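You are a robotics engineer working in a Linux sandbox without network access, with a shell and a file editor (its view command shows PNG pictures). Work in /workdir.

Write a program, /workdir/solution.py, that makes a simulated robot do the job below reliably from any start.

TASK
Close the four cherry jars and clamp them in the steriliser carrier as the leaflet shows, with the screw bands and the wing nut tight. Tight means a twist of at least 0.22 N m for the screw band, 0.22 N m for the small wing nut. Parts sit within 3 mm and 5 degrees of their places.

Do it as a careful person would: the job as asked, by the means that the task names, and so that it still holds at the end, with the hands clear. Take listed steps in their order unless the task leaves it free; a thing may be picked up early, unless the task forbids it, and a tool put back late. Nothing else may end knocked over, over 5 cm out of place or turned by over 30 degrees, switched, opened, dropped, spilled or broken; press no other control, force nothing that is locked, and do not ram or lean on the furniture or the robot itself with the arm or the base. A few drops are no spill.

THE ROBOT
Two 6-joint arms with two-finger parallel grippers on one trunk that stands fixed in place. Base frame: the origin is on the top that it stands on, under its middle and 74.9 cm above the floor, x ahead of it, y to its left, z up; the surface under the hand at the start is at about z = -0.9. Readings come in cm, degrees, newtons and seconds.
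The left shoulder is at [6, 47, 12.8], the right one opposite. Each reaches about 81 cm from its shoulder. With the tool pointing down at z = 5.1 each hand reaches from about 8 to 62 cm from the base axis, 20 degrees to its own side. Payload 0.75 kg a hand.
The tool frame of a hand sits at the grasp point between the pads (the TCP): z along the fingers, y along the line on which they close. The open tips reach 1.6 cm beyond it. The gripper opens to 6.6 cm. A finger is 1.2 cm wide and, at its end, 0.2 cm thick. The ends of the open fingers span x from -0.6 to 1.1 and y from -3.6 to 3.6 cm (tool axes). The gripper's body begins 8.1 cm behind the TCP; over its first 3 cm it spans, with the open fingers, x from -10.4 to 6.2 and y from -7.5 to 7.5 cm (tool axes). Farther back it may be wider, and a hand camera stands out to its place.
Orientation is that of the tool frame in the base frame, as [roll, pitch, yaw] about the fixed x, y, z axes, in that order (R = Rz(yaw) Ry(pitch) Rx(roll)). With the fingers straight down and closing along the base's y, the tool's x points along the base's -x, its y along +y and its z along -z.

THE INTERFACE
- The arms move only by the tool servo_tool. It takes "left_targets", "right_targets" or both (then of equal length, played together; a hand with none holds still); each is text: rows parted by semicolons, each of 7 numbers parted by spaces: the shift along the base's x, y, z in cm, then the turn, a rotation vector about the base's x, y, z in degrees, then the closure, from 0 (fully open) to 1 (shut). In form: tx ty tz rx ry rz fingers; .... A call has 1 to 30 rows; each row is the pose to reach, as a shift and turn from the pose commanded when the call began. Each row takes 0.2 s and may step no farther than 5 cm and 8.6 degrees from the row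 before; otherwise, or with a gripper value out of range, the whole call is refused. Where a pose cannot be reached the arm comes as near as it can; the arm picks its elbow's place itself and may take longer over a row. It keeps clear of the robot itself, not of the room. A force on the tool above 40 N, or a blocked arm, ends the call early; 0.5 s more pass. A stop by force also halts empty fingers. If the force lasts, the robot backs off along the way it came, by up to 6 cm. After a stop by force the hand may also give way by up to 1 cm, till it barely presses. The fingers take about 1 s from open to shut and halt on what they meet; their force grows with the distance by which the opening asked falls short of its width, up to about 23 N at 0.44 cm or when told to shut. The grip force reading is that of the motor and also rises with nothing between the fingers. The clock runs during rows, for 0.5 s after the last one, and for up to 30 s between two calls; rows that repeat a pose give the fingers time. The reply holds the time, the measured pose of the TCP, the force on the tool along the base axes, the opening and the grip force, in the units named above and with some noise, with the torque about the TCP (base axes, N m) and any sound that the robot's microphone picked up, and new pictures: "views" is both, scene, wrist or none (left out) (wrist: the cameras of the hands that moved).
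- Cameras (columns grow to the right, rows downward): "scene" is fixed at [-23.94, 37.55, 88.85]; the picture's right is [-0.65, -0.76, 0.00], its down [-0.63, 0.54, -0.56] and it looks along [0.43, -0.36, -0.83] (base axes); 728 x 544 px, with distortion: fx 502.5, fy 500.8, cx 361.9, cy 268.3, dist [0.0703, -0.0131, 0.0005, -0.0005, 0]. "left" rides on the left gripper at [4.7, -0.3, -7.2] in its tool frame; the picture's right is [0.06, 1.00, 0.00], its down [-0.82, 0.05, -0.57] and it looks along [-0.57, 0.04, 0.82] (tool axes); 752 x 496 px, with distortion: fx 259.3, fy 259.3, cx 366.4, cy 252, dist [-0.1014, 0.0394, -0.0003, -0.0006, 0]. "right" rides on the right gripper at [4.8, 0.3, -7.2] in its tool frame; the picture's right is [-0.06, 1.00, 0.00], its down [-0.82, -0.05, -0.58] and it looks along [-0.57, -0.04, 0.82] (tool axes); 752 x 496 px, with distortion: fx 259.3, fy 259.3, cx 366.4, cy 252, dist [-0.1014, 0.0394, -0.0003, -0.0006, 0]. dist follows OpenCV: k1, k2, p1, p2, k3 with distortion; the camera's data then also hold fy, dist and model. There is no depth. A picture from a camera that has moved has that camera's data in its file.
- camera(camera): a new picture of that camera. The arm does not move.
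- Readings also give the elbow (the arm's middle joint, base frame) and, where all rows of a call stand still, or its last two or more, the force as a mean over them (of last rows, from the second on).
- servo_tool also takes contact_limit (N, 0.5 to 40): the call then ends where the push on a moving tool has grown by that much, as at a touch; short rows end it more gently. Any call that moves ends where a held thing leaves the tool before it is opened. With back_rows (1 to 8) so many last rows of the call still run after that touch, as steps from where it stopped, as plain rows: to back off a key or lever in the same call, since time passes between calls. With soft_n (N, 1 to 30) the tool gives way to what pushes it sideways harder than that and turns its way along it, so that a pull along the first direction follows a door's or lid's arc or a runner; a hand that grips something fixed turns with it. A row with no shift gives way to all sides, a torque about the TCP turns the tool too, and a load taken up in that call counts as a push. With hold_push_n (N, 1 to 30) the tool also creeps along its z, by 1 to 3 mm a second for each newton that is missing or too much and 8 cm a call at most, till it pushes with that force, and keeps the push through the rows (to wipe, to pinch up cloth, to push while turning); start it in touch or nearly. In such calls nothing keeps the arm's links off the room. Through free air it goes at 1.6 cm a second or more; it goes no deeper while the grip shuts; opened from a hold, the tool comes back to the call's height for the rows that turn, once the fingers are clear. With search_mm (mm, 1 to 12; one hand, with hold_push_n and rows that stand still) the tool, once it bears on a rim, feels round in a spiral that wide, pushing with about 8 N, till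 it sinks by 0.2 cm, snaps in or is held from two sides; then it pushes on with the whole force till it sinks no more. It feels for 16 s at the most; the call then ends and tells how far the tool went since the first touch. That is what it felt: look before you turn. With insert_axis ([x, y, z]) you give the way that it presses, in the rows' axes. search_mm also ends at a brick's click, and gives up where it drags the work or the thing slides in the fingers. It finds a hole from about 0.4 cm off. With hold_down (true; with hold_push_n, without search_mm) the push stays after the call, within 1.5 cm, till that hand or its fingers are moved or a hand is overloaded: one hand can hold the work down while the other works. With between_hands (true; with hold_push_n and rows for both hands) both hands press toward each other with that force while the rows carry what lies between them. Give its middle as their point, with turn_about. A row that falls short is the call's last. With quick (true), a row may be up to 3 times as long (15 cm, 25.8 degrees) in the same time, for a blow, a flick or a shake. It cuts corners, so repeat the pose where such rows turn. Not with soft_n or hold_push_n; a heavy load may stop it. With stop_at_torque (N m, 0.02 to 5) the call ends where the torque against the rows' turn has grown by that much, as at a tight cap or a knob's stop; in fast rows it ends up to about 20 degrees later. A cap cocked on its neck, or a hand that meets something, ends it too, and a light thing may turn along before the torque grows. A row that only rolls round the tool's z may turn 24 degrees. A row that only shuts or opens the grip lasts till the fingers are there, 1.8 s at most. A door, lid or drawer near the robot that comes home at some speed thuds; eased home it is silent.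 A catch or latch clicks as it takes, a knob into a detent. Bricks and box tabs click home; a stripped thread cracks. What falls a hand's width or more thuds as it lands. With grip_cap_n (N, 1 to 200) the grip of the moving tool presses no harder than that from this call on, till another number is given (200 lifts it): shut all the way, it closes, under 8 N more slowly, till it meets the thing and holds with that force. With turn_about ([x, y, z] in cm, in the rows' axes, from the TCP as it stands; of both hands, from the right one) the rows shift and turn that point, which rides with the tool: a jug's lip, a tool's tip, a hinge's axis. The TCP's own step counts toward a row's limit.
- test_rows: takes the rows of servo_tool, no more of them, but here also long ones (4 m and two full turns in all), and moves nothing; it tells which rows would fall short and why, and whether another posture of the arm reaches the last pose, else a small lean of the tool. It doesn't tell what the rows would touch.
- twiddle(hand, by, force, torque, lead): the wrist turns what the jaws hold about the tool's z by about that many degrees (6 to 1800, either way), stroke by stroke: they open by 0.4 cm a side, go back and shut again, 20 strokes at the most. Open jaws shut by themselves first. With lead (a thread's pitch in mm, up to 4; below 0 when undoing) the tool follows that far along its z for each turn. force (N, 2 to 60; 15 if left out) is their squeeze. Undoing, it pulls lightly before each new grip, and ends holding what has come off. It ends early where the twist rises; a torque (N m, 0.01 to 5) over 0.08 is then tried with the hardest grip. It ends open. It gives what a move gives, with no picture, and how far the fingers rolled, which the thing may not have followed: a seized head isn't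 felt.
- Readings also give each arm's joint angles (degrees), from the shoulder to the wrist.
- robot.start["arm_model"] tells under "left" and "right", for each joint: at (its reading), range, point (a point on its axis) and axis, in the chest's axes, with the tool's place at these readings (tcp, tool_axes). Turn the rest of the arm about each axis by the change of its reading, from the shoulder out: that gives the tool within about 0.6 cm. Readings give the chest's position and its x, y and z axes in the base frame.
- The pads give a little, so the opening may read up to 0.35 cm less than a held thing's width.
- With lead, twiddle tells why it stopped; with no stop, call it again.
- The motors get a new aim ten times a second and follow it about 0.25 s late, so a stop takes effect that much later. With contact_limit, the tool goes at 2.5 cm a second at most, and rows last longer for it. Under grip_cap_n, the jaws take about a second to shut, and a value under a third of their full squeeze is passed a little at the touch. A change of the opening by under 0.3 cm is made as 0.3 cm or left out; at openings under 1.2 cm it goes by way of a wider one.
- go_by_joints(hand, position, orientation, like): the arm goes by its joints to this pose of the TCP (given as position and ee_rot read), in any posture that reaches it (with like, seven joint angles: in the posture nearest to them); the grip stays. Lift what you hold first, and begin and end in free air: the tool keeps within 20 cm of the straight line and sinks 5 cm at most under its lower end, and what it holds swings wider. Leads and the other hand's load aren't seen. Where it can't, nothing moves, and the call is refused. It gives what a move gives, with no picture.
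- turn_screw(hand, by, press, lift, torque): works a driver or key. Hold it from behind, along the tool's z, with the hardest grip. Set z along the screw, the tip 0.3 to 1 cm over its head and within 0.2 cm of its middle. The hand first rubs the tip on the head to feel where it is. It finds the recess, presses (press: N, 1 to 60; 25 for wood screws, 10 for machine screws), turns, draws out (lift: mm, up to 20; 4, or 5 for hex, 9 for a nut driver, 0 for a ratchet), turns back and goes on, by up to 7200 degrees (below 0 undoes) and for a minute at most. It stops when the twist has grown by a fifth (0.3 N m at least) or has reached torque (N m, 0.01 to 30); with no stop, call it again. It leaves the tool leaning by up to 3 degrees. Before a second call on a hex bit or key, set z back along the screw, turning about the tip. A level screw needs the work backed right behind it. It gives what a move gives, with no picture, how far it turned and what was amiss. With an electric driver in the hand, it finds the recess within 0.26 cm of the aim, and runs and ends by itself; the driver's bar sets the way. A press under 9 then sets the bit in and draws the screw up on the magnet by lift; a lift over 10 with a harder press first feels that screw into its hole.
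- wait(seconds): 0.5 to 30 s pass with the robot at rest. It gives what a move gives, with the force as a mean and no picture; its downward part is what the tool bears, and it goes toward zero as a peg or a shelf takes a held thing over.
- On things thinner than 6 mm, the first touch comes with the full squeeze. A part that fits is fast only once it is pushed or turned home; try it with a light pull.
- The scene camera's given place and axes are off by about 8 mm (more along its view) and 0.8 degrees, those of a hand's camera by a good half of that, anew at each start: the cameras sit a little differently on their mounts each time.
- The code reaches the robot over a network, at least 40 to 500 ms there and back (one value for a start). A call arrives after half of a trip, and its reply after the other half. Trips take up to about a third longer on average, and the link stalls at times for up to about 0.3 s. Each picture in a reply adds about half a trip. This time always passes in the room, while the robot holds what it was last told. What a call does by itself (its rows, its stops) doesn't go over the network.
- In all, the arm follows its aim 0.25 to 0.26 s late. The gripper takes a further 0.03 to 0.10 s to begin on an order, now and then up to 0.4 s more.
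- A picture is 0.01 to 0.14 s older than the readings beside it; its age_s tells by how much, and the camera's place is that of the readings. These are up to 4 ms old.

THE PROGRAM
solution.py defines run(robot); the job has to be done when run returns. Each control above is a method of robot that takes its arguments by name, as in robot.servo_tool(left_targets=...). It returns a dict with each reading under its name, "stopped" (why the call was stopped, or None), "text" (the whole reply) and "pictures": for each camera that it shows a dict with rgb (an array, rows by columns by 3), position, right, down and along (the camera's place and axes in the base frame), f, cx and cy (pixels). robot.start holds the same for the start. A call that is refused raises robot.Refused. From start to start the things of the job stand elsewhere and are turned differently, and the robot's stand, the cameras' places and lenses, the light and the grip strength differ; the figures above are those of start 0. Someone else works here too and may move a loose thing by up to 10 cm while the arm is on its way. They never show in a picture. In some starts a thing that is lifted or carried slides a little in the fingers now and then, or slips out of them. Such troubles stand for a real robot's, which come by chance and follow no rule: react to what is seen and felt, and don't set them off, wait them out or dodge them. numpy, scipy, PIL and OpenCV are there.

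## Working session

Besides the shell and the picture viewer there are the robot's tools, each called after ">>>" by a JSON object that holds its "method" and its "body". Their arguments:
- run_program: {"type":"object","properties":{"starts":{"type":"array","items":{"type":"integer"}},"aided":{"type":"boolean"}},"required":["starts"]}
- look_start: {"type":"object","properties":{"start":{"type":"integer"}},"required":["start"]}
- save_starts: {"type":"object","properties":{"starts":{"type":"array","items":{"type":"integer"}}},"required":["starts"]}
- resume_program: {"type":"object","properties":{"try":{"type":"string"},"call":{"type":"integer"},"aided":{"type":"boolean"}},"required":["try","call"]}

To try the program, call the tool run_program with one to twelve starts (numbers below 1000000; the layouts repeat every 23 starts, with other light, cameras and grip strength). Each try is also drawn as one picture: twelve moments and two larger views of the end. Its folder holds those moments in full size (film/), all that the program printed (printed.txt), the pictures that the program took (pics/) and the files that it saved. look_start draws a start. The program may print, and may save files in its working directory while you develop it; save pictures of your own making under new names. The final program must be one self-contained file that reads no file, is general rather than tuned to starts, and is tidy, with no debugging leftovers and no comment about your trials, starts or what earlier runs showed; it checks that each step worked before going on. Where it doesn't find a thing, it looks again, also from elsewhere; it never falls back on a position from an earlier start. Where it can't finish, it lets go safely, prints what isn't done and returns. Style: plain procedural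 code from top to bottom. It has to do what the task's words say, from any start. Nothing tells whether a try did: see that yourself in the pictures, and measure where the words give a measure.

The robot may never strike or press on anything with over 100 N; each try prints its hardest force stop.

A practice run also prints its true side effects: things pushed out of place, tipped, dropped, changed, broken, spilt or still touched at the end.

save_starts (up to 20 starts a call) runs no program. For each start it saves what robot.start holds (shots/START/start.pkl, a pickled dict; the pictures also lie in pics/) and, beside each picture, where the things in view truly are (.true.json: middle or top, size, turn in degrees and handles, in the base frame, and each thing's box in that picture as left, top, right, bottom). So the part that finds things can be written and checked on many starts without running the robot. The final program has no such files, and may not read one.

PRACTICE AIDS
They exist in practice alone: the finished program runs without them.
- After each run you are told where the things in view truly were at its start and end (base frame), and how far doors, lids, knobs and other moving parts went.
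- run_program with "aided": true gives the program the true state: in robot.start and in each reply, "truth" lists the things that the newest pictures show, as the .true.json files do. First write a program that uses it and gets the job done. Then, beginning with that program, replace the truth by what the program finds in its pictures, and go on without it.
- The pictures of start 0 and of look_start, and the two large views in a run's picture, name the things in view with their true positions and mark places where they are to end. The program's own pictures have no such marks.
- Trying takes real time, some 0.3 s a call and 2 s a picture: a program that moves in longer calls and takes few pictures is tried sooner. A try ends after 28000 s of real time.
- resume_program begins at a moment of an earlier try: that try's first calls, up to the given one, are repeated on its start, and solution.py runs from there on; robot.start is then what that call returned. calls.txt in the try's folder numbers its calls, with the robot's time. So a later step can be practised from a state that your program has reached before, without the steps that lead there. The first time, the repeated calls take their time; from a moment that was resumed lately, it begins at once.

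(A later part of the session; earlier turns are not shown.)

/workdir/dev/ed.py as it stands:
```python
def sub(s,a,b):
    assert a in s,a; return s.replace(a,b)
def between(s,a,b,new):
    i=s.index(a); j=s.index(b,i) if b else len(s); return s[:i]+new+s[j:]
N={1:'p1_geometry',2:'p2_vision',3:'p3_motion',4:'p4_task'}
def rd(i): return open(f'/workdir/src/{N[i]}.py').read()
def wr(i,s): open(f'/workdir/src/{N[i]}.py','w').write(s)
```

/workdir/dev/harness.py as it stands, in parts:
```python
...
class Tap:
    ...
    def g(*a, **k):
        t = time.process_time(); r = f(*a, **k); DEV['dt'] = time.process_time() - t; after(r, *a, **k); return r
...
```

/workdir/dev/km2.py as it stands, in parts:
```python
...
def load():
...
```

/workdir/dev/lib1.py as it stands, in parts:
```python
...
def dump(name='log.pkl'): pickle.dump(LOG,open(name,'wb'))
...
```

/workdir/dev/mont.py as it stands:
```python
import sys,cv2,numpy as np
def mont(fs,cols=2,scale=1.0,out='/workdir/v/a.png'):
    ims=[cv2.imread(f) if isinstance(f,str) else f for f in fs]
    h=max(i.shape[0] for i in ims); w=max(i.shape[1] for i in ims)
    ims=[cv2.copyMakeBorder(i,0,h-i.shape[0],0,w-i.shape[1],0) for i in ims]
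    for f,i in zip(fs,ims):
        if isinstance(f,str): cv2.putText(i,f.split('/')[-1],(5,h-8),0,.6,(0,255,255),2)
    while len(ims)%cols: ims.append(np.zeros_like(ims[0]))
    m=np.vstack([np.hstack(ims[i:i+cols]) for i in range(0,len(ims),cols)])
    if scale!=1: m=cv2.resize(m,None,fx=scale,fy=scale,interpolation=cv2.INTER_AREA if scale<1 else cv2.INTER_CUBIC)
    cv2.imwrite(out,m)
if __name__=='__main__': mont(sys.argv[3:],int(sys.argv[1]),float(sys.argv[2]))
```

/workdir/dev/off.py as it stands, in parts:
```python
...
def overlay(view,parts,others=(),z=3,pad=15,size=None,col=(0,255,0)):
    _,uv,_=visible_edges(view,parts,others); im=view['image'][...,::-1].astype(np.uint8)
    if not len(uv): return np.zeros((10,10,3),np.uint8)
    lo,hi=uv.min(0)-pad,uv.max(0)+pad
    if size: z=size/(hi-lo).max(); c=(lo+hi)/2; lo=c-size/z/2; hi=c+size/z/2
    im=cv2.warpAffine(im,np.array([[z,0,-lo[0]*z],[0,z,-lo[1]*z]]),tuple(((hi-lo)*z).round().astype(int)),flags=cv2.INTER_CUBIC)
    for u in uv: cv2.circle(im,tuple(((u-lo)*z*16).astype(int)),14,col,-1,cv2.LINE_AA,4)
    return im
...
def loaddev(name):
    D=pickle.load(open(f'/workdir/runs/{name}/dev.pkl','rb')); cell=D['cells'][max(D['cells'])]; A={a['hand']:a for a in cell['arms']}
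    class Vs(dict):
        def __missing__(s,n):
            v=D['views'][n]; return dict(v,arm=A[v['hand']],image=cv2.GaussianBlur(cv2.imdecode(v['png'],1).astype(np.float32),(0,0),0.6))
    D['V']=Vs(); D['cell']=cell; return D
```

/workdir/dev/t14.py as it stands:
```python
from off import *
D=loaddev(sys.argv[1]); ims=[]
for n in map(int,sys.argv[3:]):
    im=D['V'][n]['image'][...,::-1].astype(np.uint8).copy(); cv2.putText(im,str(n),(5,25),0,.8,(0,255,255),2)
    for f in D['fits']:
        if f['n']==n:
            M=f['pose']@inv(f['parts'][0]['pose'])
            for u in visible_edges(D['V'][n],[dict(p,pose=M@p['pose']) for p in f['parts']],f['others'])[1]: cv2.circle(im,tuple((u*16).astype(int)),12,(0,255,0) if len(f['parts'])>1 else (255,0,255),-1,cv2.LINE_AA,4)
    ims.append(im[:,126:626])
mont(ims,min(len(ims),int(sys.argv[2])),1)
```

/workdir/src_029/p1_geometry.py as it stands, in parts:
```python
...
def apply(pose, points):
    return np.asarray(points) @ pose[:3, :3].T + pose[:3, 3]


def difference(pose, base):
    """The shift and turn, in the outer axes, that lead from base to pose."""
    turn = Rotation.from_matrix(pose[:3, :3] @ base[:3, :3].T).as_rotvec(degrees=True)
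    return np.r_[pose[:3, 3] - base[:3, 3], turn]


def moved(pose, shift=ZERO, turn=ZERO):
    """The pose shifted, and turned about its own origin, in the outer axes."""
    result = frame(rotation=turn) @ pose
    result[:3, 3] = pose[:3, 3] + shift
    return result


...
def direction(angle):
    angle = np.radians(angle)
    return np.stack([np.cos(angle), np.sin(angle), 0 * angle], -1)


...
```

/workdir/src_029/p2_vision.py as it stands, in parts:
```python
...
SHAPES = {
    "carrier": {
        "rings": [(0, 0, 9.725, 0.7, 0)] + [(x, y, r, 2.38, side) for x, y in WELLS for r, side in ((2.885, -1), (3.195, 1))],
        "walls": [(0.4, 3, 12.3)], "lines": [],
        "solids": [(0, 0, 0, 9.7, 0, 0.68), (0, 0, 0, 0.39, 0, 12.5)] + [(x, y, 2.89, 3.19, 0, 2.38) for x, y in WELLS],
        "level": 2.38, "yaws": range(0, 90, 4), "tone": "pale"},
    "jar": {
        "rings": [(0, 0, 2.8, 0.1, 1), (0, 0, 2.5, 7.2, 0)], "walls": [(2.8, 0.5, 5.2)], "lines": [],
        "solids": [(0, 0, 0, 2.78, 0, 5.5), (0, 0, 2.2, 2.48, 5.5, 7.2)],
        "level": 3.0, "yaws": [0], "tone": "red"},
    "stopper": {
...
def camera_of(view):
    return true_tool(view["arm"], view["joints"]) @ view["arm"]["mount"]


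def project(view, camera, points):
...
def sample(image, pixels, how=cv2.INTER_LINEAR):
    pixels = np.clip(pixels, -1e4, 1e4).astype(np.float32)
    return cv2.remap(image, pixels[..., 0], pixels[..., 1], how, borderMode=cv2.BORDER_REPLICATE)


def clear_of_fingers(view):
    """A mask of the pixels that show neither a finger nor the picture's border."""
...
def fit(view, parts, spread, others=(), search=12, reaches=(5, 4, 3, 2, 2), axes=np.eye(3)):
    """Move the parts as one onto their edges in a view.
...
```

View /workdir/v/a.png

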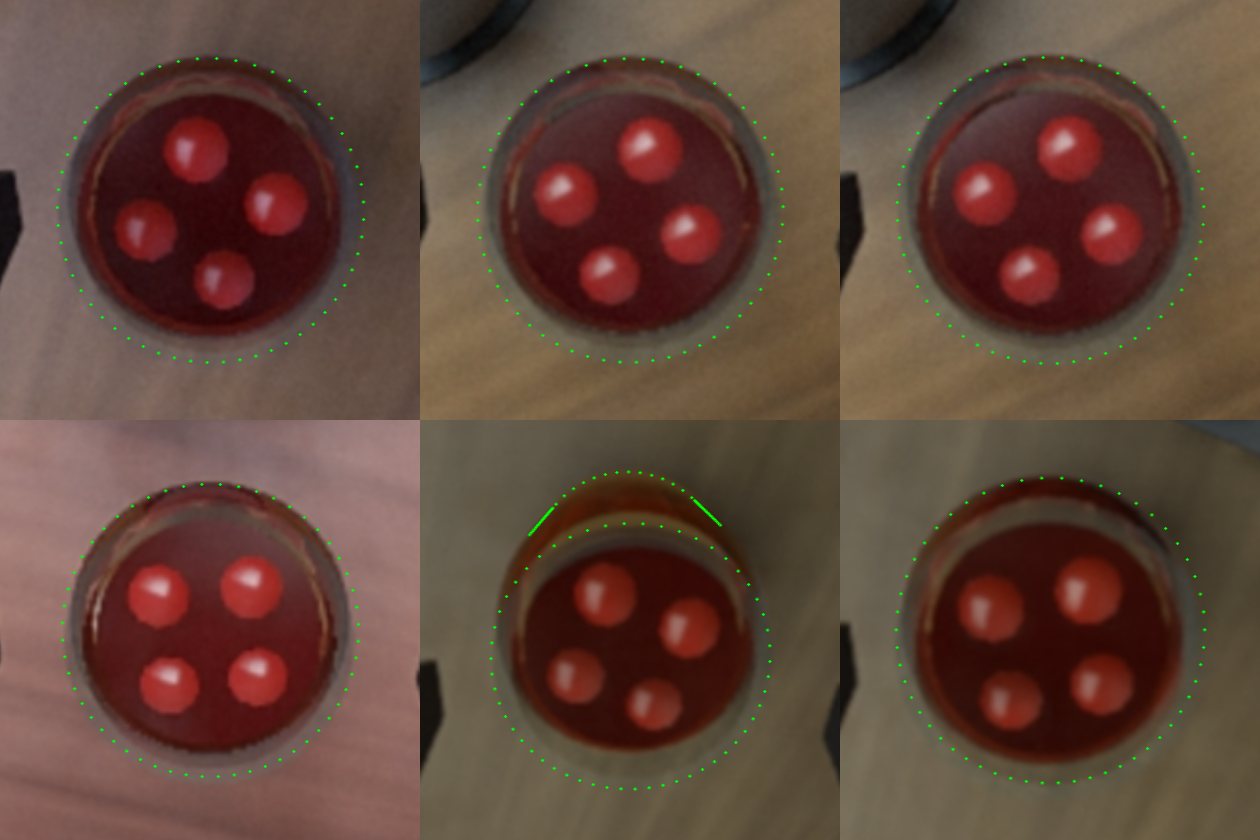

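```bash
cd /workdir/dev && cat > t31.py <<'E'
from off import *
import glob
obs=[]
for d in sorted(glob.glob('/workdir/runs/029_*'))+sorted(glob.glob('/workdir/runs/027_*')):
    D=loaddev(d.split('/')[-1])
    for f in D['fits']:
        if f['parts'][0]['kind']=='jar' and len(f['parts'])==1 and f['share']>0.3:
            v=D['V'][f['n']]; v.pop('png'); v['image']=v['image'].astype(np.float16)
            obs.append(dict(f,run=d.split('/')[-1]))
print(len(obs)); pickle.dump(obs,open('jarobs.pkl','wb'))
import collections; print(collections.Counter(o['where'] for o in obs))
E
OMP_NUM_THREADS=1 python3 t31.py; cat > t32.py <<'E'
from off import *
O=pickle.load(open('jarobs.pkl','rb')); obs=[]; 
for run in ['029_start21','027_start2','027_start4','029_start15','029_start1','029_start9']:
    D=loaddev(run)
    obs+=[(D['V'][f['n']],f['pose']) for f in O if f['run']==run and 'close_in' in f['where'] and f['share']>.34]
# edge strength over (r,z) for far and near side
rs=np.arange(1.8,3.0,0.02); zs=np.arange(4.6,7.3,0.05); M=np.zeros((2,len(zs),len(rs))); N=np.zeros((2,1,1))
for v,P in obs:
    cam=camera_of(v); eye=apply(inv(P),cam[:3,3])
    if eye[2]>20: continue
    out=direction(np.arange(0,360,6)); mask=clear_of_fingers(v)
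    for k,side in enumerate((-1,1)):
        o=out[((eye-out*2.4)*out).sum(1)*side>0]
        for u in o:
            pts=u*rs[None,:,None]+Z*zs[:,None,None]; uv=project(v,cam,apply(P,pts))
            if not sample(mask,uv,cv2.INTER_NEAREST).all(): continue
            c=sample(v['image'],uv); g=norm(np.gradient(c,axis=1),axis=2); M[k]+=g; N[k]+=1
M/=N
for k in (0,1):
    m=M[k]; pk=np.argwhere((m>=cv2.dilate(m,np.ones((9,9)))))
    print(k,N[k],sorted([(round(m[i,j],1),round(rs[j],2),round(zs[i],2)) for i,j in pk],reverse=True)[:6])
cv2.imwrite('../v/a.png',cv2.resize((np.hstack(M)[::-1]/M.max()*255).astype(np.uint8),None,fx=8,fy=8))
E
OMP_NUM_THREADS=1 python3 t32.py
```

```text
659
Counter({'pick>close_in': 305, 'insert>in_hand': 249, 'inspect': 100, 'close_in': 3, 'set_down>in_hand': 2})
0 [[1899.]] [(8.5, 2.54, 5.6), (7.2, 2.5, 7.2), (7.2, 2.18, 7.2), (7.1, 2.14, 6.05), (4.8, 2.54, 6.85), (3.4, 1.8, 6.0)]
1 [[740.]] [(13.1, 2.48, 5.7), (10.4, 2.14, 7.15), (6.1, 2.48, 7.2), (4.9, 2.84, 5.2), (4.9, 2.84, 4.9), (4.9, 2.82, 5.5)]
```

View /workdir/v/a.png

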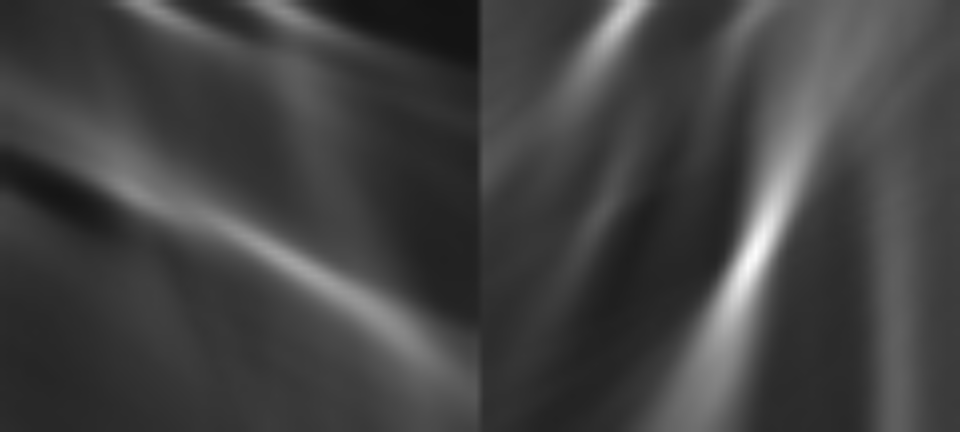

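```bash
cd /workdir/dev && cat > t33.py <<'E'
from off import *
import collections
O=pickle.load(open('jarobs.pkl','rb'))
J=SHAPES['jar']; base=dict(J)
V={'A':{}, 'B':dict(rings=base['rings']+[(0,0,2.47,5.67,0)],solids=[(0,0,0,2.78,0,5.5),(0,0,2.2,2.48,7.1,7.2)]),
   'C':dict(rings=base['rings']+[(0,0,2.47,5.67,0),(0,0,2.17,7.2,0)],solids=[(0,0,0,2.78,0,5.5),(0,0,2.2,2.48,7.1,7.2)])}
R=collections.defaultdict(list)
for run in sorted({o['run'] for o in O}):
    D=loaddev(run); seen=set()
    for f in [o for o in O if o['run']==run]:
        if (f['n'],f['where']) in seen: continue
        seen.add((f['n'],f['where'])); v=D['V'][f['n']]; out=[]
        for k,m in V.items():
            J.update(base); J.update(m); p,s,_=fit(v,f['parts'],f['spread'],f['others'],**f['k']); out.append((s,*difference(p,f['pose'])))
        R[f['where'].split('>')[-1]].append(out); out=np.array(out)
        if abs(out[:,1:4]).max()>0.15 or out[1:,0].min()<.5: print(run,f['n'],f['where'],out[:,0],out[1,1:],out[2,1:])
for k,r in R.items():
    r=np.array(r); print(k,len(r)); 
    for i in range(3): print('  ',np.percentile(r[:,i,0],[0,5,50]),r[:,i,1:].mean(0),r[:,i,1:].std(0))
E
OMP_NUM_THREADS=1 python3 t33.py | cut -c1-200
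```

```text
027_start0 95 insert>in_hand [0.7  0.76 0.7 ] [ 0.01 -0.01 -0.15 -0.11 -0.07  0.01] [ 0.01 -0.01 -0.13 -0.23 -0.12 -0.01]
027_start0 113 inspect [0.62 0.79 0.79] [-0.06 -0.16 -0.08  0.18  1.08 -0.01] [-0.05 -0.16 -0.07  0.1   1.01 -0.02]
027_start1 170 insert>in_hand [0.68 0.77 0.67] [ 0.02  0.01 -0.19  0.27 -0.34 -0.02] [ 0.01  0.01 -0.09 -0.02 -0.15 -0.08]
027_start1 179 insert>in_hand [0.69 0.7  0.72] [-0.09 -0.05 -0.14 -0.13 -0.37 -0.64] [-0.15 -0.07 -0.17 -0.38 -0.07 -0.41]
027_start1 197 insert>in_hand [0.5  0.43 0.47] [ 0.04  0.23 -0.05  1.66 -1.24  0.12] [-0.29  0.05  0.06 -0.62 -0.13 -0.7 ]
027_start1 207 insert>in_hand [0.5  0.49 0.47] [-0.66 -0.21  0.52 -1.58  0.12 -1.07] [-0.64 -0.15  0.52 -1.33  0.04 -1.03]
027_start1 213 insert>in_hand [0.33 0.42 0.46] [-0.07  0.09 -0.09 -0.1   0.04 -0.06] [-0.13 -0.08  0.12  0.23  0.48  0.92]
027_start1 215 set_down>in_hand [0.48 0.37 0.32] [ 0.33 -0.03 -0.18  0.55 -0.05  0.23] [-0.12  0.09 -0.97  1.15  0.85 -0.18]
027_start10 71 inspect [0.64 0.69 0.68] [-0.    0.01  0.27  1.44  1.17  0.05] [ 0.04 -0.02  0.21  1.25  0.62 -0.04]
027_start10 95 inspect [0.69 0.61 0.72] [ 0.04  0.02  0.45  1.07 -1.18 -0.05] [ 0.1  -0.13  0.21  0.7  -0.77 -0.03]
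027_start10 99 pick>close_in [0.59 0.69 0.78] [ 0.01 -0.    0.16  0.02  0.04 -0.02] [ 0.01 -0.01  0.14  0.03  0.06 -0.03]
027_start11 124 inspect [0.61 0.82 0.87] [ 0.19 -0.14 -0.27 -1.4   0.56  0.01] [ 0.19 -0.12 -0.27 -1.18  0.57  0.02]
027_start12 119 insert>in_hand [0.68 0.54 0.54] [ 0.01 -0.   -0.03 -0.16 -0.09 -0.18] [ 0.01  0.11 -0.35 -0.28  0.52  0.01]
027_start12 128 insert>in_hand [0.61 0.52 0.5 ] [ 0.04  0.1  -0.36  1.27 -0.19  1.12] [ 0.24  0.17 -0.45  1.64 -1.05  1.02]
027_start12 137 insert>in_hand [0.7  0.57 0.48] [-0.   -0.    0.02 -0.05  0.08  0.02] [-0.01  0.    0.03  0.03  0.2   0.2 ]
027_start12 144 insert>in_hand [0.58 0.55 0.48] [ 0.13  0.35 -0.54  1.59 -0.93  1.27] [ 0.14  0.38 -0.4   1.65 -0.97  1.28]
027_start12 152 insert>in_hand [0.68 0.56 0.43] [-0.   -0.    0.06 -0.12  0.15 -0.02] [-0.04 -0.04 -0.04 -1.39  1.11 -0.62]
027_start12 167 insert>in_hand [0.68 0.56 0.59] [ 0.24  0.05 -0.48  0.24 -1.13 -1.39] [ 0.26  0.06 -0.49  0.21 -1.11 -1.4 ]
027_start12 177 insert>in_hand [0.63 0.68 0.63] [-0.02 -0.02 -0.33 -0.55  0.74  0.25] [-0.02 -0.01 -0.35 -0.53  0.75  0.3 ]
027_start12 184 insert>in_hand [0.6 0.5 0.5] [-0.    0.01  0.   -0.05  0.07  0.01] [ 0.1   0.32 -0.29  0.94 -0.53  0.93]
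027_start12 191 insert>in_hand [0.56 0.62 0.49] [ 0.08  0.26 -0.38  2.18 -0.83  2.97] [ 0.09  0.29 -0.29  1.26 -0.92  0.79]
027_start12 278 inspect [0.62 0.83 0.83] [ 0.02  0.1  -0.14 -0.73  1.01 -0.19] [ 0.03  0.1  -0.16 -0.67  0.84  0.01]
027_start13 72 inspect [0.54 0.76 0.8 ] [-0.03 -0.1   0.18  0.77  0.49  0.1 ] [-0.05 -0.23  0.12 -0.24  0.68 -0.02]
027_start2 119 inspect [0.59 0.7  0.65] [-0.01 -0.23  0.25 -0.44  1.52  0.04] [ 0.01 -0.2   0.24 -0.1   1.16 -0.03]
027_start2 123 pick>close_in [0.35 0.49 0.6 ] [ 0.02 -0.01  0.04 -0.01 -0.01 -0.01] [ 0.07 -0.03 -0.06 -0.   -0.   -0.01]
027_start2 172 inspect [0.43 0.42 0.52] [ 0.03  0.04  0.17  0.18 -0.13  0.  ] [0.05 0.07 0.26 0.14 0.06 0.01]
027_start3 144 inspect [0.6  0.74 0.73] [ 0.07  0.2  -0.17  0.35 -0.74  0.05] [ 0.07  0.18 -0.17  0.16 -0.81  0.05]
027_start4 73 inspect [0.7  0.8  0.85] [ 0.1  -0.08  0.13  1.41 -0.2   0.01] [-0.06 -0.28  0.09 -0.22  1.17 -0.03]
027_start4 85 insert>in_hand [0.57 0.89 0.87] [ 0.    0.01  0.29  0.52 -0.13 -0.06] [ 0.01  0.02  0.29  0.62 -0.16 -0.1 ]
027_start4 96 inspect [0.7  0.78 0.82] [ 0.21 -0.18  0.22  0.11 -1.72 -0.03] [ 0.2  -0.18  0.22  0.05 -1.67 -0.02]
027_start4 120 inspect [0.75 0.65 0.76] [-0.01 -0.01  0.23 -0.11  0.53 -0.01] [-0.   -0.01  0.12 -0.1   0.53  0.04]
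027_start4 122 pick>close_in [0.87 0.88 0.8 ] [ 0.    0.    0.01 -0.    0.    0.  ] [ 0.21  0.1  -0.19 -0.    0.01 -0.  ]
027_start4 124 pick>close_in [0.43 0.69 0.75] [ 0.16  0.03 -0.02  0.   -0.01  0.  ] [ 0.18  0.04 -0.07  0.   -0.    0.  ]
027_start4 133 insert>in_hand [0.64 0.83 0.74] [ 0.16  0.1  -0.04  0.84 -1.26 -0.06] [ 0.13  0.09 -0.02  0.73 -1.05  0.  ]
027_start4 143 inspect [0.57 0.67 0.74] [ 0.21  0.12  0.28 -0.36 -0.12  0.03] [ 0.19  0.11  0.28 -0.47  0.1  -0.  ]
027_start9 76 inspect [0.64 0.79 0.79] [-0.03  0.02  0.02  1.02  0.79  0.  ] [-0.06 -0.15 -0.06 -0.39  1.08 -0.01]
027_start9 100 inspect [0.67 0.68 0.74] [-0.03 -0.01  0.32  1.38  0.46  0.05] [-0.03 -0.03  0.28  1.23  0.39  0.05]
027_start9 159 inspect [0.7  0.74 0.81] [-0.18 -0.18  0.19  0.28  1.62  0.  ] [-0.08 -0.08  0.21  1.01  0.75  0.04]
029_start14 112 pick>close_in [0.78 0.8  0.79] [-0.01 -0.   -0.02 -0.    0.   -0.  ] [ 0.24  0.09  0.01 -0.    0.    0.  ]
029_start14 124 insert>in_hand [0.55 0.64 0.71] [ 0.2  -0.15  0.18 -0.51  0.09 -0.81] [ 0.18 -0.14  0.16 -0.29  0.62 -1.67]
029_start14 136 inspect [0.46 0.54 0.65] [ 0.11 -0.1   0.1  -0.6  -0.6  -0.1 ] [ 0.08 -0.09  0.15 -0.53 -0.35 -0.07]
029_start15 106 insert>in_hand [0.59 0.78 0.79] [ 0.2   0.24  0.16  0.83 -1.14 -0.33] [ 0.17  0.22  0.16  0.68 -0.73 -0.33]
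029_start15 118 pick>close_in [0.87 0.67 0.71] [ 0.08 -0.3   0.08 -0.01 -0.   -0.01] [ 0.09 -0.3   0.08  0.01  0.   -0.01]
029_start15 120 pick>close_in [0.43 0.53 0.61] [ 0.07 -0.26  0.21 -0.01  0.    0.  ] [ 0.07 -0.28  0.17 -0.01 -0.   -0.  ]
029_start15 144 inspect [0.33 0.29 0.45] [0.05 0.11 0.28 0.14 0.16 0.02] [ 0.08 -0.09 -0.12  0.2   0.17  0.02]
029_start15 146 inspect [0.96 0.39 0.49] [ 0.02  0.04  0.66 -0.16 -0.04 -0.  ] [ 0.03  0.04  0.71 -0.33 -0.2   0.01]
029_start15 147 close_in [1.   0.77 0.47] [ 0.    0.    0.01  0.   -0.   -0.01] [ 0.18  0.25  0.14 -0.   -0.   -0.05]
029_start15 157 close_in [0.64 0.42 0.38] [ 0.    0.   -0.01  0.   -0.   -0.02] [0.19 0.   0.23 0.01 0.   0.16]
029_start15 165 insert>in_hand [0.66 0.4  0.37] [-0.03 -0.1   0.05 -0.41  0.49  0.53] [-0.07 -0.09  0.06 -0.64  0.44  0.06]
029_start16 147 inspect [0.67 0.77 0.82] [-0.16 -0.22  0.16  0.12  1.52  0.03] [-0.16 -0.22  0.16  0.07  1.49  0.03]
029_start16 152 pick>close_in [0.67 0.78 0.82] [ 0.28 -0.06  0.17 -0.   -0.    0.  ] [ 0.27 -0.06  0.18 -0.   -0.    0.01]
029_start16 158 pick>close_in [0.65 0.83 0.83] [ 0.   -0.02  0.25  0.03  0.02 -0.03] [ 0.   -0.02  0.24  0.02  0.08 -0.03]
029_start16 165 insert>in_hand [0.85 0.82 0.8 ] [ 0.01  0.    0.04  0.06 -0.2   0.41] [ 0.16 -0.02  0.01 -0.25 -1.63  1.8 ]
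029_start16 175 inspect [0.74 0.73 0.73] [ 0.02  0.01  0.15  0.44 -0.39  0.01] [-0.02 -0.01 -0.02 -0.01  0.66 -0.05]
029_start17 105 inspect [0.63 0.51 0.72] [ 0.01 -0.01  0.05 -0.13 -0.13 -0.01] [ 0.13 -0.18  0.22 -0.   -1.18 -0.03]
029_start19 90 inspect [0.78 0.8  0.83] [ 0.16 -0.1  -0.03 -0.96 -1.25 -0.  ] [ 0.16 -0.09 -0.04 -0.8  -1.27 -0.  ]
029_start20 70 inspect [0.65 0.73 0.72] [ 0.11 -0.05  0.25  1.38  0.19  0.02] [ 0.12 -0.06  0.24  1.26  0.09  0.  ]
029_start20 109 inspect [0.75 0.8  0.75] [-0.02 -0.17  0.08 -1.39 -0.12 -0.02] [-0.   -0.16  0.07 -1.29 -0.32  0.01]
029_start21 78 inspect [0.59 0.7  0.74] [ 0.09 -0.13  0.28  0.48  0.12 -0.02] [ 0.1  -0.15  0.25  0.39  0.01  0.04]
029_start21 153 pick>close_in [0.87 0.65 0.76] [ 0.07 -0.27 -0.09  0.   -0.   -0.01] [ 0.1  -0.27 -0.11  0.   -0.   -0.01]
029_start21 155 pick>close_in [0.31 0.47 0.67] [ 0.04 -0.16 -0.04 -0.    0.   -0.  ] [ 0.03 -0.17 -0.06 -0.   -0.    0.  ]
029_start21 184 pick>close_in [0.33 0.25 0.18] [-0.01 -0.01 -0.   -0.   -0.01 -0.  ] [-0.59 -0.14  0.   -0.    0.    0.  ]
029_start21 239 insert>in_hand [0.52 0.43 0.39] [-0.33 -0.58  0.34 -3.14  1.07  1.81] [-0.35 -0.56  0.33 -2.82  1.62  3.29]
029_start21 248 insert>in_hand [0.43 0.66 0.68] [-0.09 -0.15  0.12 -3.16  2.35  4.24] [-0.1  -0.15  0.08 -2.99  2.51  4.62]
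029_start21 257 inspect [0.4  0.37 0.32] [-0.04 -0.   -0.51 -0.43  0.69 -0.01] [-0.05  0.02 -0.48 -0.14  1.05  0.11]
029_start21 261 inspect [0.31 0.37 0.32] [ 0.3   0.49 -0.17 -0.14 -0.86 -0.02] [ 0.38  0.61 -0.08  0.87 -1.5  -0.12]
029_start9 88 inspect [0.51 0.53 0.76] [ 0.   -0.02  0.22 -0.19 -0.11 -0.  ] [-0.04 -0.26 -0.05 -0.61  0.73  0.06]
029_start9 170 inspect [0.69 0.51 0.8 ] [ 0.03 -0.01  0.51  0.24 -0.85  0.03] [ 0.08 -0.1   0.26  0.58 -0.46  0.06]
close_in 308
   [0.31 0.59 0.78] [0. 0. 0. 0. 0. 0.] [0. 0. 0. 0. 0. 0.]
   [0.25 0.67 0.81] [ 0.   -0.    0.04  0.    0.    0.01] [0.02 0.03 0.04 0.01 0.02 0.03]
   [0.18 0.69 0.83] [ 0.01  0.    0.01  0.01  0.02 -0.02] [0.05 0.04 0.04 0.02 0.03 0.06]
in_hand 131
   [0.33 0.52 0.78] [0. 0. 0. 0. 0. 0.] [0. 0. 0. 0. 0. 0.]
   [0.37 0.5  0.81] [-0.    0.    0.   -0.01  0.02  0.08] [0.08 0.08 0.11 0.59 0.4  0.55]
   [0.32 0.48 0.79] [-0.01  0.01 -0.01 -0.01  0.06  0.07] [0.09 0.08 0.14 0.59 0.48 0.62]
inspect 100
   [0.31 0.46 0.76] [0. 0. 0. 0. 0. 0.] [0. 0. 0. 0. 0. 0.]
   [0.29 0.5  0.79] [ 0.02 -0.01  0.06 -0.03 -0.    0.01] [0.07 0.08 0.14 0.53 0.54 0.04]
   [0.32 0.63 0.81] [ 0.03 -0.03  0.04 -0.08 -0.03  0.  ] [0.07 0.1  0.13 0.51 0.56 0.04]
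```

```bash
cd /workdir/dev && cat > t34.py <<'E'
from off import *
import collections
O=pickle.load(open('jarobs.pkl','rb'))
J=SHAPES['jar']; base=dict(J); S=[(0,0,0,2.78,0,5.5),(0,0,2.2,2.48,7.1,7.2)]
V={'A':{}, 'B':dict(rings=base['rings']+[(0,0,2.48,5.7,0)],solids=S),
   'C':dict(rings=base['rings']+[(0,0,2.48,5.7,0),(0,0,2.16,7.2,0)],solids=S)}
R=collections.defaultdict(list)
for run in sorted({o['run'] for o in O}):
    if run in('029_start21','027_start12','027_start1','027_start0'): continue
    D=loaddev(run); seen=set()
    for f in [o for o in O if o['run']==run and 'close_in' not in o['where']]:
        if (f['n'],f['where']) in seen: continue
        seen.add((f['n'],f['where'])); v=D['V'][f['n']]; out=[]
        for k,m in V.items():
            J.update(base); J.update(m); p,s,_=fit(v,f['parts'],f['spread'],f['others'],**f['k']); out.append((s,*difference(p,f['parts'][0]['pose'])))
        R[f['where'].split('>')[-1]].append(out)
for k,r in R.items():
    r=np.array(r); print(k,len(r)); 
    for i in range(3): print('  ',np.percentile(r[:,i,0],[0,5,50]),r[:,i,1:].mean(0),r[:,i,1:].std(0),abs(r[:,i,1:]).max(0))
E
OMP_NUM_THREADS=1 python3 t34.py | cut -c1-200; python3 t14.py 029_start15 3 133 144 146
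```

```text
in_hand 92
   [0.5  0.62 0.8 ] [-0.01  0.01  0.05  0.05  0.1   0.07] [0.06 0.06 0.1  0.39 0.38 0.33] [0.27 0.17 0.34 2.19 1.54 1.83]
   [0.39 0.71 0.84] [-0.01  0.02  0.04  0.11  0.14  0.07] [0.06 0.06 0.09 0.32 0.35 0.3 ] [0.21 0.17 0.38 1.   1.25 1.97]
   [0.38 0.71 0.81] [-0.01  0.02  0.05  0.08  0.12  0.06] [0.06 0.06 0.09 0.27 0.3  0.28] [0.2  0.17 0.33 0.79 1.07 2.1 ]
inspect 83
   [0.33 0.49 0.75] [-0.04  0.04 -0.1   0.33  0.36  0.  ] [0.08 0.09 0.12 0.71 0.76 0.04] [0.2  0.17 0.68 1.76 1.88 0.13]
   [0.28 0.52 0.81] [-0.02  0.02 -0.05  0.4   0.37  0.01] [0.09 0.09 0.07 0.82 0.75 0.04] [0.2  0.17 0.34 1.73 2.02 0.12]
   [0.42 0.63 0.81] [-0.02  0.01 -0.05  0.27  0.35  0.  ] [0.09 0.09 0.05 0.69 0.68 0.04] [0.18 0.22 0.19 1.63 1.72 0.12]
```

View /workdir/v/a.png

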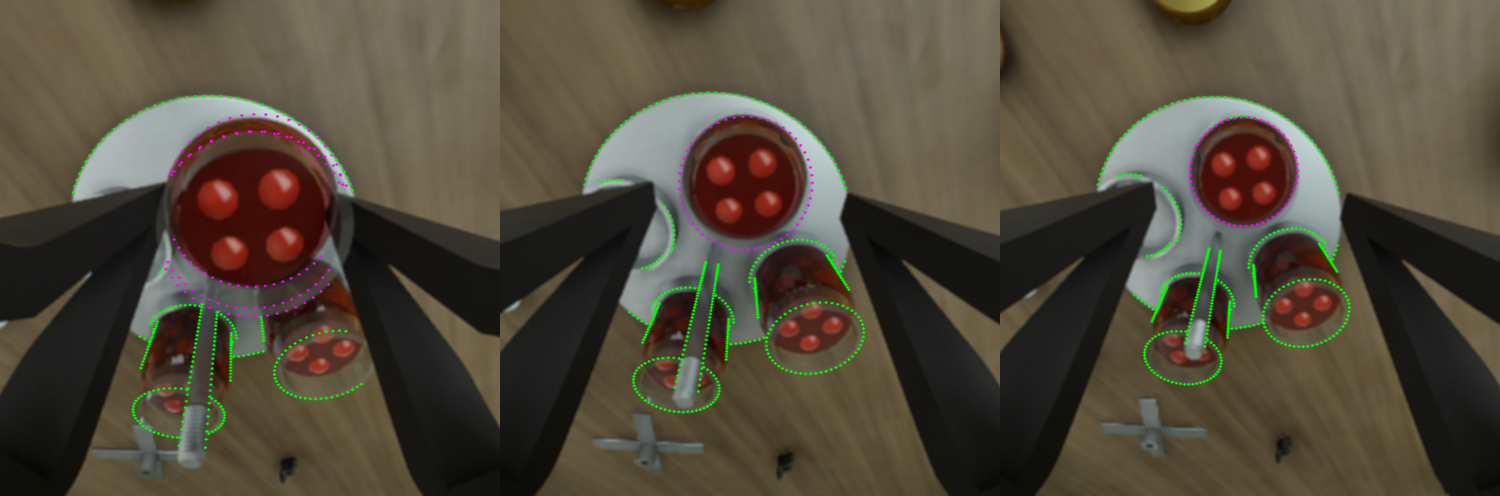

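```bash
cd /workdir/dev && sed -i "s/^V={'A':{}, 'B':dict(rings=base\['rings'\]+\[(0,0,2.48,5.7,0)\],solids=S),/V={'D':dict(rings=base['rings']+[(0,0,2.48,5.7,0),(0,0,2.16,7.2,0),(0,0,2.15,6.05,-1)],solids=S), 'E':dict(rings=base['rings']+[(0,0,2.48,5.7,0),(0,0,2.16,7.2,1),(0,0,2.15,6.05,-1)],solids=S),/" t34.py && (OMP_NUM_THREADS=1 python3 t34.py | cut -c1-200) & cd /workdir/dev; cat > t35.py <<'E'
from off import *
import collections
J=SHAPES['jar']; base=dict(J); S=[(0,0,0,2.78,0,5.5),(0,0,2.2,2.48,7.1,7.2)]
V={'A':{},'D':dict(rings=base['rings']+[(0,0,2.48,5.7,0),(0,0,2.16,7.2,0),(0,0,2.15,6.05,-1)],solids=S),
   'C':dict(rings=base['rings']+[(0,0,2.48,5.7,0),(0,0,2.16,7.2,0)],solids=S)}
R=collections.defaultdict(list)
for run in ('029_start15','029_start9','029_start20'):
    D=loaddev(run)
    for f in [o for o in D['fits'] if 'assembly' in o['where']]:
        v=D['V'][f['n']]; out=[]
        for k,m in V.items():
            J.update(base); J.update(m); p,s,_=fit(v,f['parts'],f['spread'],f['others'],**f['k']); out.append((s,*difference(p,f['parts'][0]['pose']),*difference(p,f['pose'])[:3]))
        R[min(3,(len(f['parts'])-1)//4)].append(out)
for k,r in R.items():
    r=np.array(r); print('stage',k,len(r)); 
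    for i in range(3): print('  ',np.percentile(r[:,i,0],[0,5,50]),r[:,i,1:7].std(0),abs(r[:,i,7:]).max(0))
E
OMP_NUM_THREADS=1 python3 t35.py > b.txt; wait; cat b.txt
```

```text
in_hand 92
   [0.34 0.72 0.81] [-0.01  0.02  0.05  0.08  0.12  0.06] [0.06 0.06 0.09 0.26 0.3  0.29] [0.2  0.17 0.33 0.8  1.08 2.21]
   [0.37 0.75 0.85] [-0.    0.01  0.04  0.05  0.1   0.04] [0.06 0.06 0.1  0.32 0.32 0.31] [0.2  0.25 0.35 1.39 1.07 2.18]
   [0.38 0.71 0.81] [-0.01  0.02  0.05  0.08  0.12  0.06] [0.06 0.06 0.09 0.27 0.3  0.28] [0.2  0.17 0.33 0.79 1.07 2.1 ]
inspect 83
   [0.59 0.62 0.78] [-0.02  0.01 -0.07  0.27  0.35  0.01] [0.08 0.09 0.04 0.65 0.68 0.05] [0.17 0.17 0.32 1.62 1.94 0.18]
   [0.43 0.61 0.78] [-0.01  0.01 -0.07  0.28  0.3   0.  ] [0.09 0.09 0.04 0.65 0.68 0.04] [0.21 0.17 0.15 1.52 1.87 0.2 ]
   [0.42 0.63 0.81] [-0.02  0.01 -0.05  0.27  0.35  0.  ] [0.09 0.09 0.05 0.69 0.68 0.04] [0.18 0.22 0.19 1.63 1.72 0.12]
stage 0 35
   [0.68 0.71 0.86] [0.02 0.03 0.03 0.05 0.06 0.14] [0. 0. 0.]
   [0.6  0.64 0.83] [0.02 0.03 0.03 0.05 0.09 0.16] [0.01 0.02 0.05]
   [0.58 0.63 0.82] [0.02 0.03 0.03 0.05 0.08 0.16] [0.01 0.01 0.06]
stage 1 24
   [0.58 0.62 0.72] [0.04 0.04 0.06 0.09 0.07 0.26] [0. 0. 0.]
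   [0.62 0.63 0.73] [0.04 0.04 0.05 0.09 0.1  0.23] [0.03 0.05 0.08]
   [0.62 0.63 0.72] [0.04 0.03 0.05 0.09 0.1  0.23] [0.03 0.04 0.09]
stage 2 96
   [0.57 0.61 0.7 ] [0.03 0.03 0.06 0.07 0.09 0.22] [0. 0. 0.]
   [0.58 0.61 0.69] [0.03 0.03 0.05 0.06 0.1  0.23] [0.04 0.03 0.08]
   [0.57 0.61 0.69] [0.03 0.03 0.05 0.06 0.1  0.23] [0.04 0.03 0.09]
stage 3 55
   [0.56 0.58 0.66] [0.03 0.03 0.03 0.1  0.09 0.1 ] [0. 0. 0.]
   [0.56 0.58 0.66] [0.03 0.03 0.03 0.1  0.09 0.1 ] [0. 0. 0.]
   [0.56 0.58 0.66] [0.03 0.03 0.03 0.1  0.09 0.1 ] [0. 0. 0.]
```

```bash
cd /workdir/dev && python3 - <<'E'
exec(open('ed.py').read())
s=rd(2)
s=sub(s,'''        "rings": [(0, 0, 2.8, 0.1, 1), (0, 0, 2.5, 7.2, 0)], "walls": [(2.8, 0.5, 5.2)], "lines": [],
        "solids": [(0, 0, 0, 2.78, 0, 5.5), (0, 0, 2.2, 2.48, 5.5, 7.2)],
''','''        "rings": [(0, 0, 2.8, 0.1, 1), (0, 0, 2.48, 5.66, 0), (0, 0, 2.15, 6.0, -1), (0, 0, 2.16, 7.2, 0), (0, 0, 2.5, 7.2, 0)],
        "walls": [(2.8, 0.5, 5.2)], "lines": [],
        "solids": [(0, 0, 0, 2.78, 0, 5.5), (0, 0, 2.2, 2.48, 7.1, 7.2)],
''')
wr(2,s)
E
cat > t36.py <<'E'
from off import *
ims=[]
for run,n in [('029_start15',133),('027_start0',95),('027_start1',170),('027_start12',106),('027_start12',119),('029_start21',239),('029_start21',248),('029_start15',165)]:
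    D=loaddev(run); f=[f for f in D['fits'] if f['n']==n][0]; v=D['V'][n]
    fits=[fit(v,[dict(kind='jar',pose=moved(f['parts'][0]['pose'],-Z*sl))],f['spread'],**f['k']) for sl in (0,.4,.8)]
    k=np.argmax([s-0.03*i for i,(_,s,_) in enumerate(fits)]); p=fits[k][0]
    t=min([t for t in v['truth'] if 'jar' in t['name']],key=lambda t:norm(t['centre']-p[:3,3])); c=[t for t in v['truth'] if 'carrier' in t['name']][0]
    car=[g for g in D['fits'] if g['n']==n][-1]['pose']
    print(run,n,[round(s,2) for _,s,_ in fits],difference(p,f['parts'][0]['pose']),'err',apply(p,Z*3.6)-car[:3,3]-(np.array(t['centre'])-[*c['centre'][:2],c['foot_top_z'][0]]),'tilt %.1f'%np.degrees(np.arccos(p[2,2])),t['tilt'])
    ims.append(overlay(v,[dict(kind='jar',pose=p)],f['others'],size=360,pad=25))
cv2.imwrite('../v/a.png',np.vstack([np.hstack(ims[:4]),np.hstack(ims[4:])]))
E
OMP_NUM_THREADS=1 python3 t36.py
```

```text
029_start15 133 [0.67, 0.53, 0.37] [ 0.01  0.09 -0.03  0.31 -0.34 -0.41] err [-0.03  0.02 -0.2 ] tilt 1.4 1
027_start0 95 [0.7, 0.8, 0.81] [ 0.02 -0.01 -0.56 -0.06  0.02 -0.  ] err [-0.01 -0.03 -0.04] tilt 0.8 1
027_start1 170 [0.63, 0.89, 0.89] [ 0.3   0.35 -0.71  1.94 -1.5   0.14] err [-0.   -0.1  -0.04] tilt 2.2 2
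027_start12 106 [0.39, 0.86, 0.87] [ 0.04  0.02 -0.67  0.27 -0.31 -0.  ] err [ 0.05 -0.01  0.02] tilt 0.7 1
027_start12 119 [0.52, 0.82, 0.85] [-0.01 -0.05 -0.61 -0.24 -0.21 -0.21] err [ 0.01 -0.    0.  ] tilt 0.2 0
029_start21 239 [0.45, 0.48, 0.37] [-0.04 -0.2   0.02 -0.76  0.29  0.57] err [-0.   -0.12 -0.04] tilt 1.2 7
029_start21 248 [0.71, 0.32, 0.34] [-0.41 -0.6   0.6  -3.93  2.68  4.86] err [ 0.04 -0.06 -0.09] tilt 6.2 6
029_start15 165 [0.31, 0.35, 0.24] [ 0.09  0.04 -0.15 -0.17 -0.42 -1.29] err [-0.16 -0.22 -1.44] tilt 0.4 0
```

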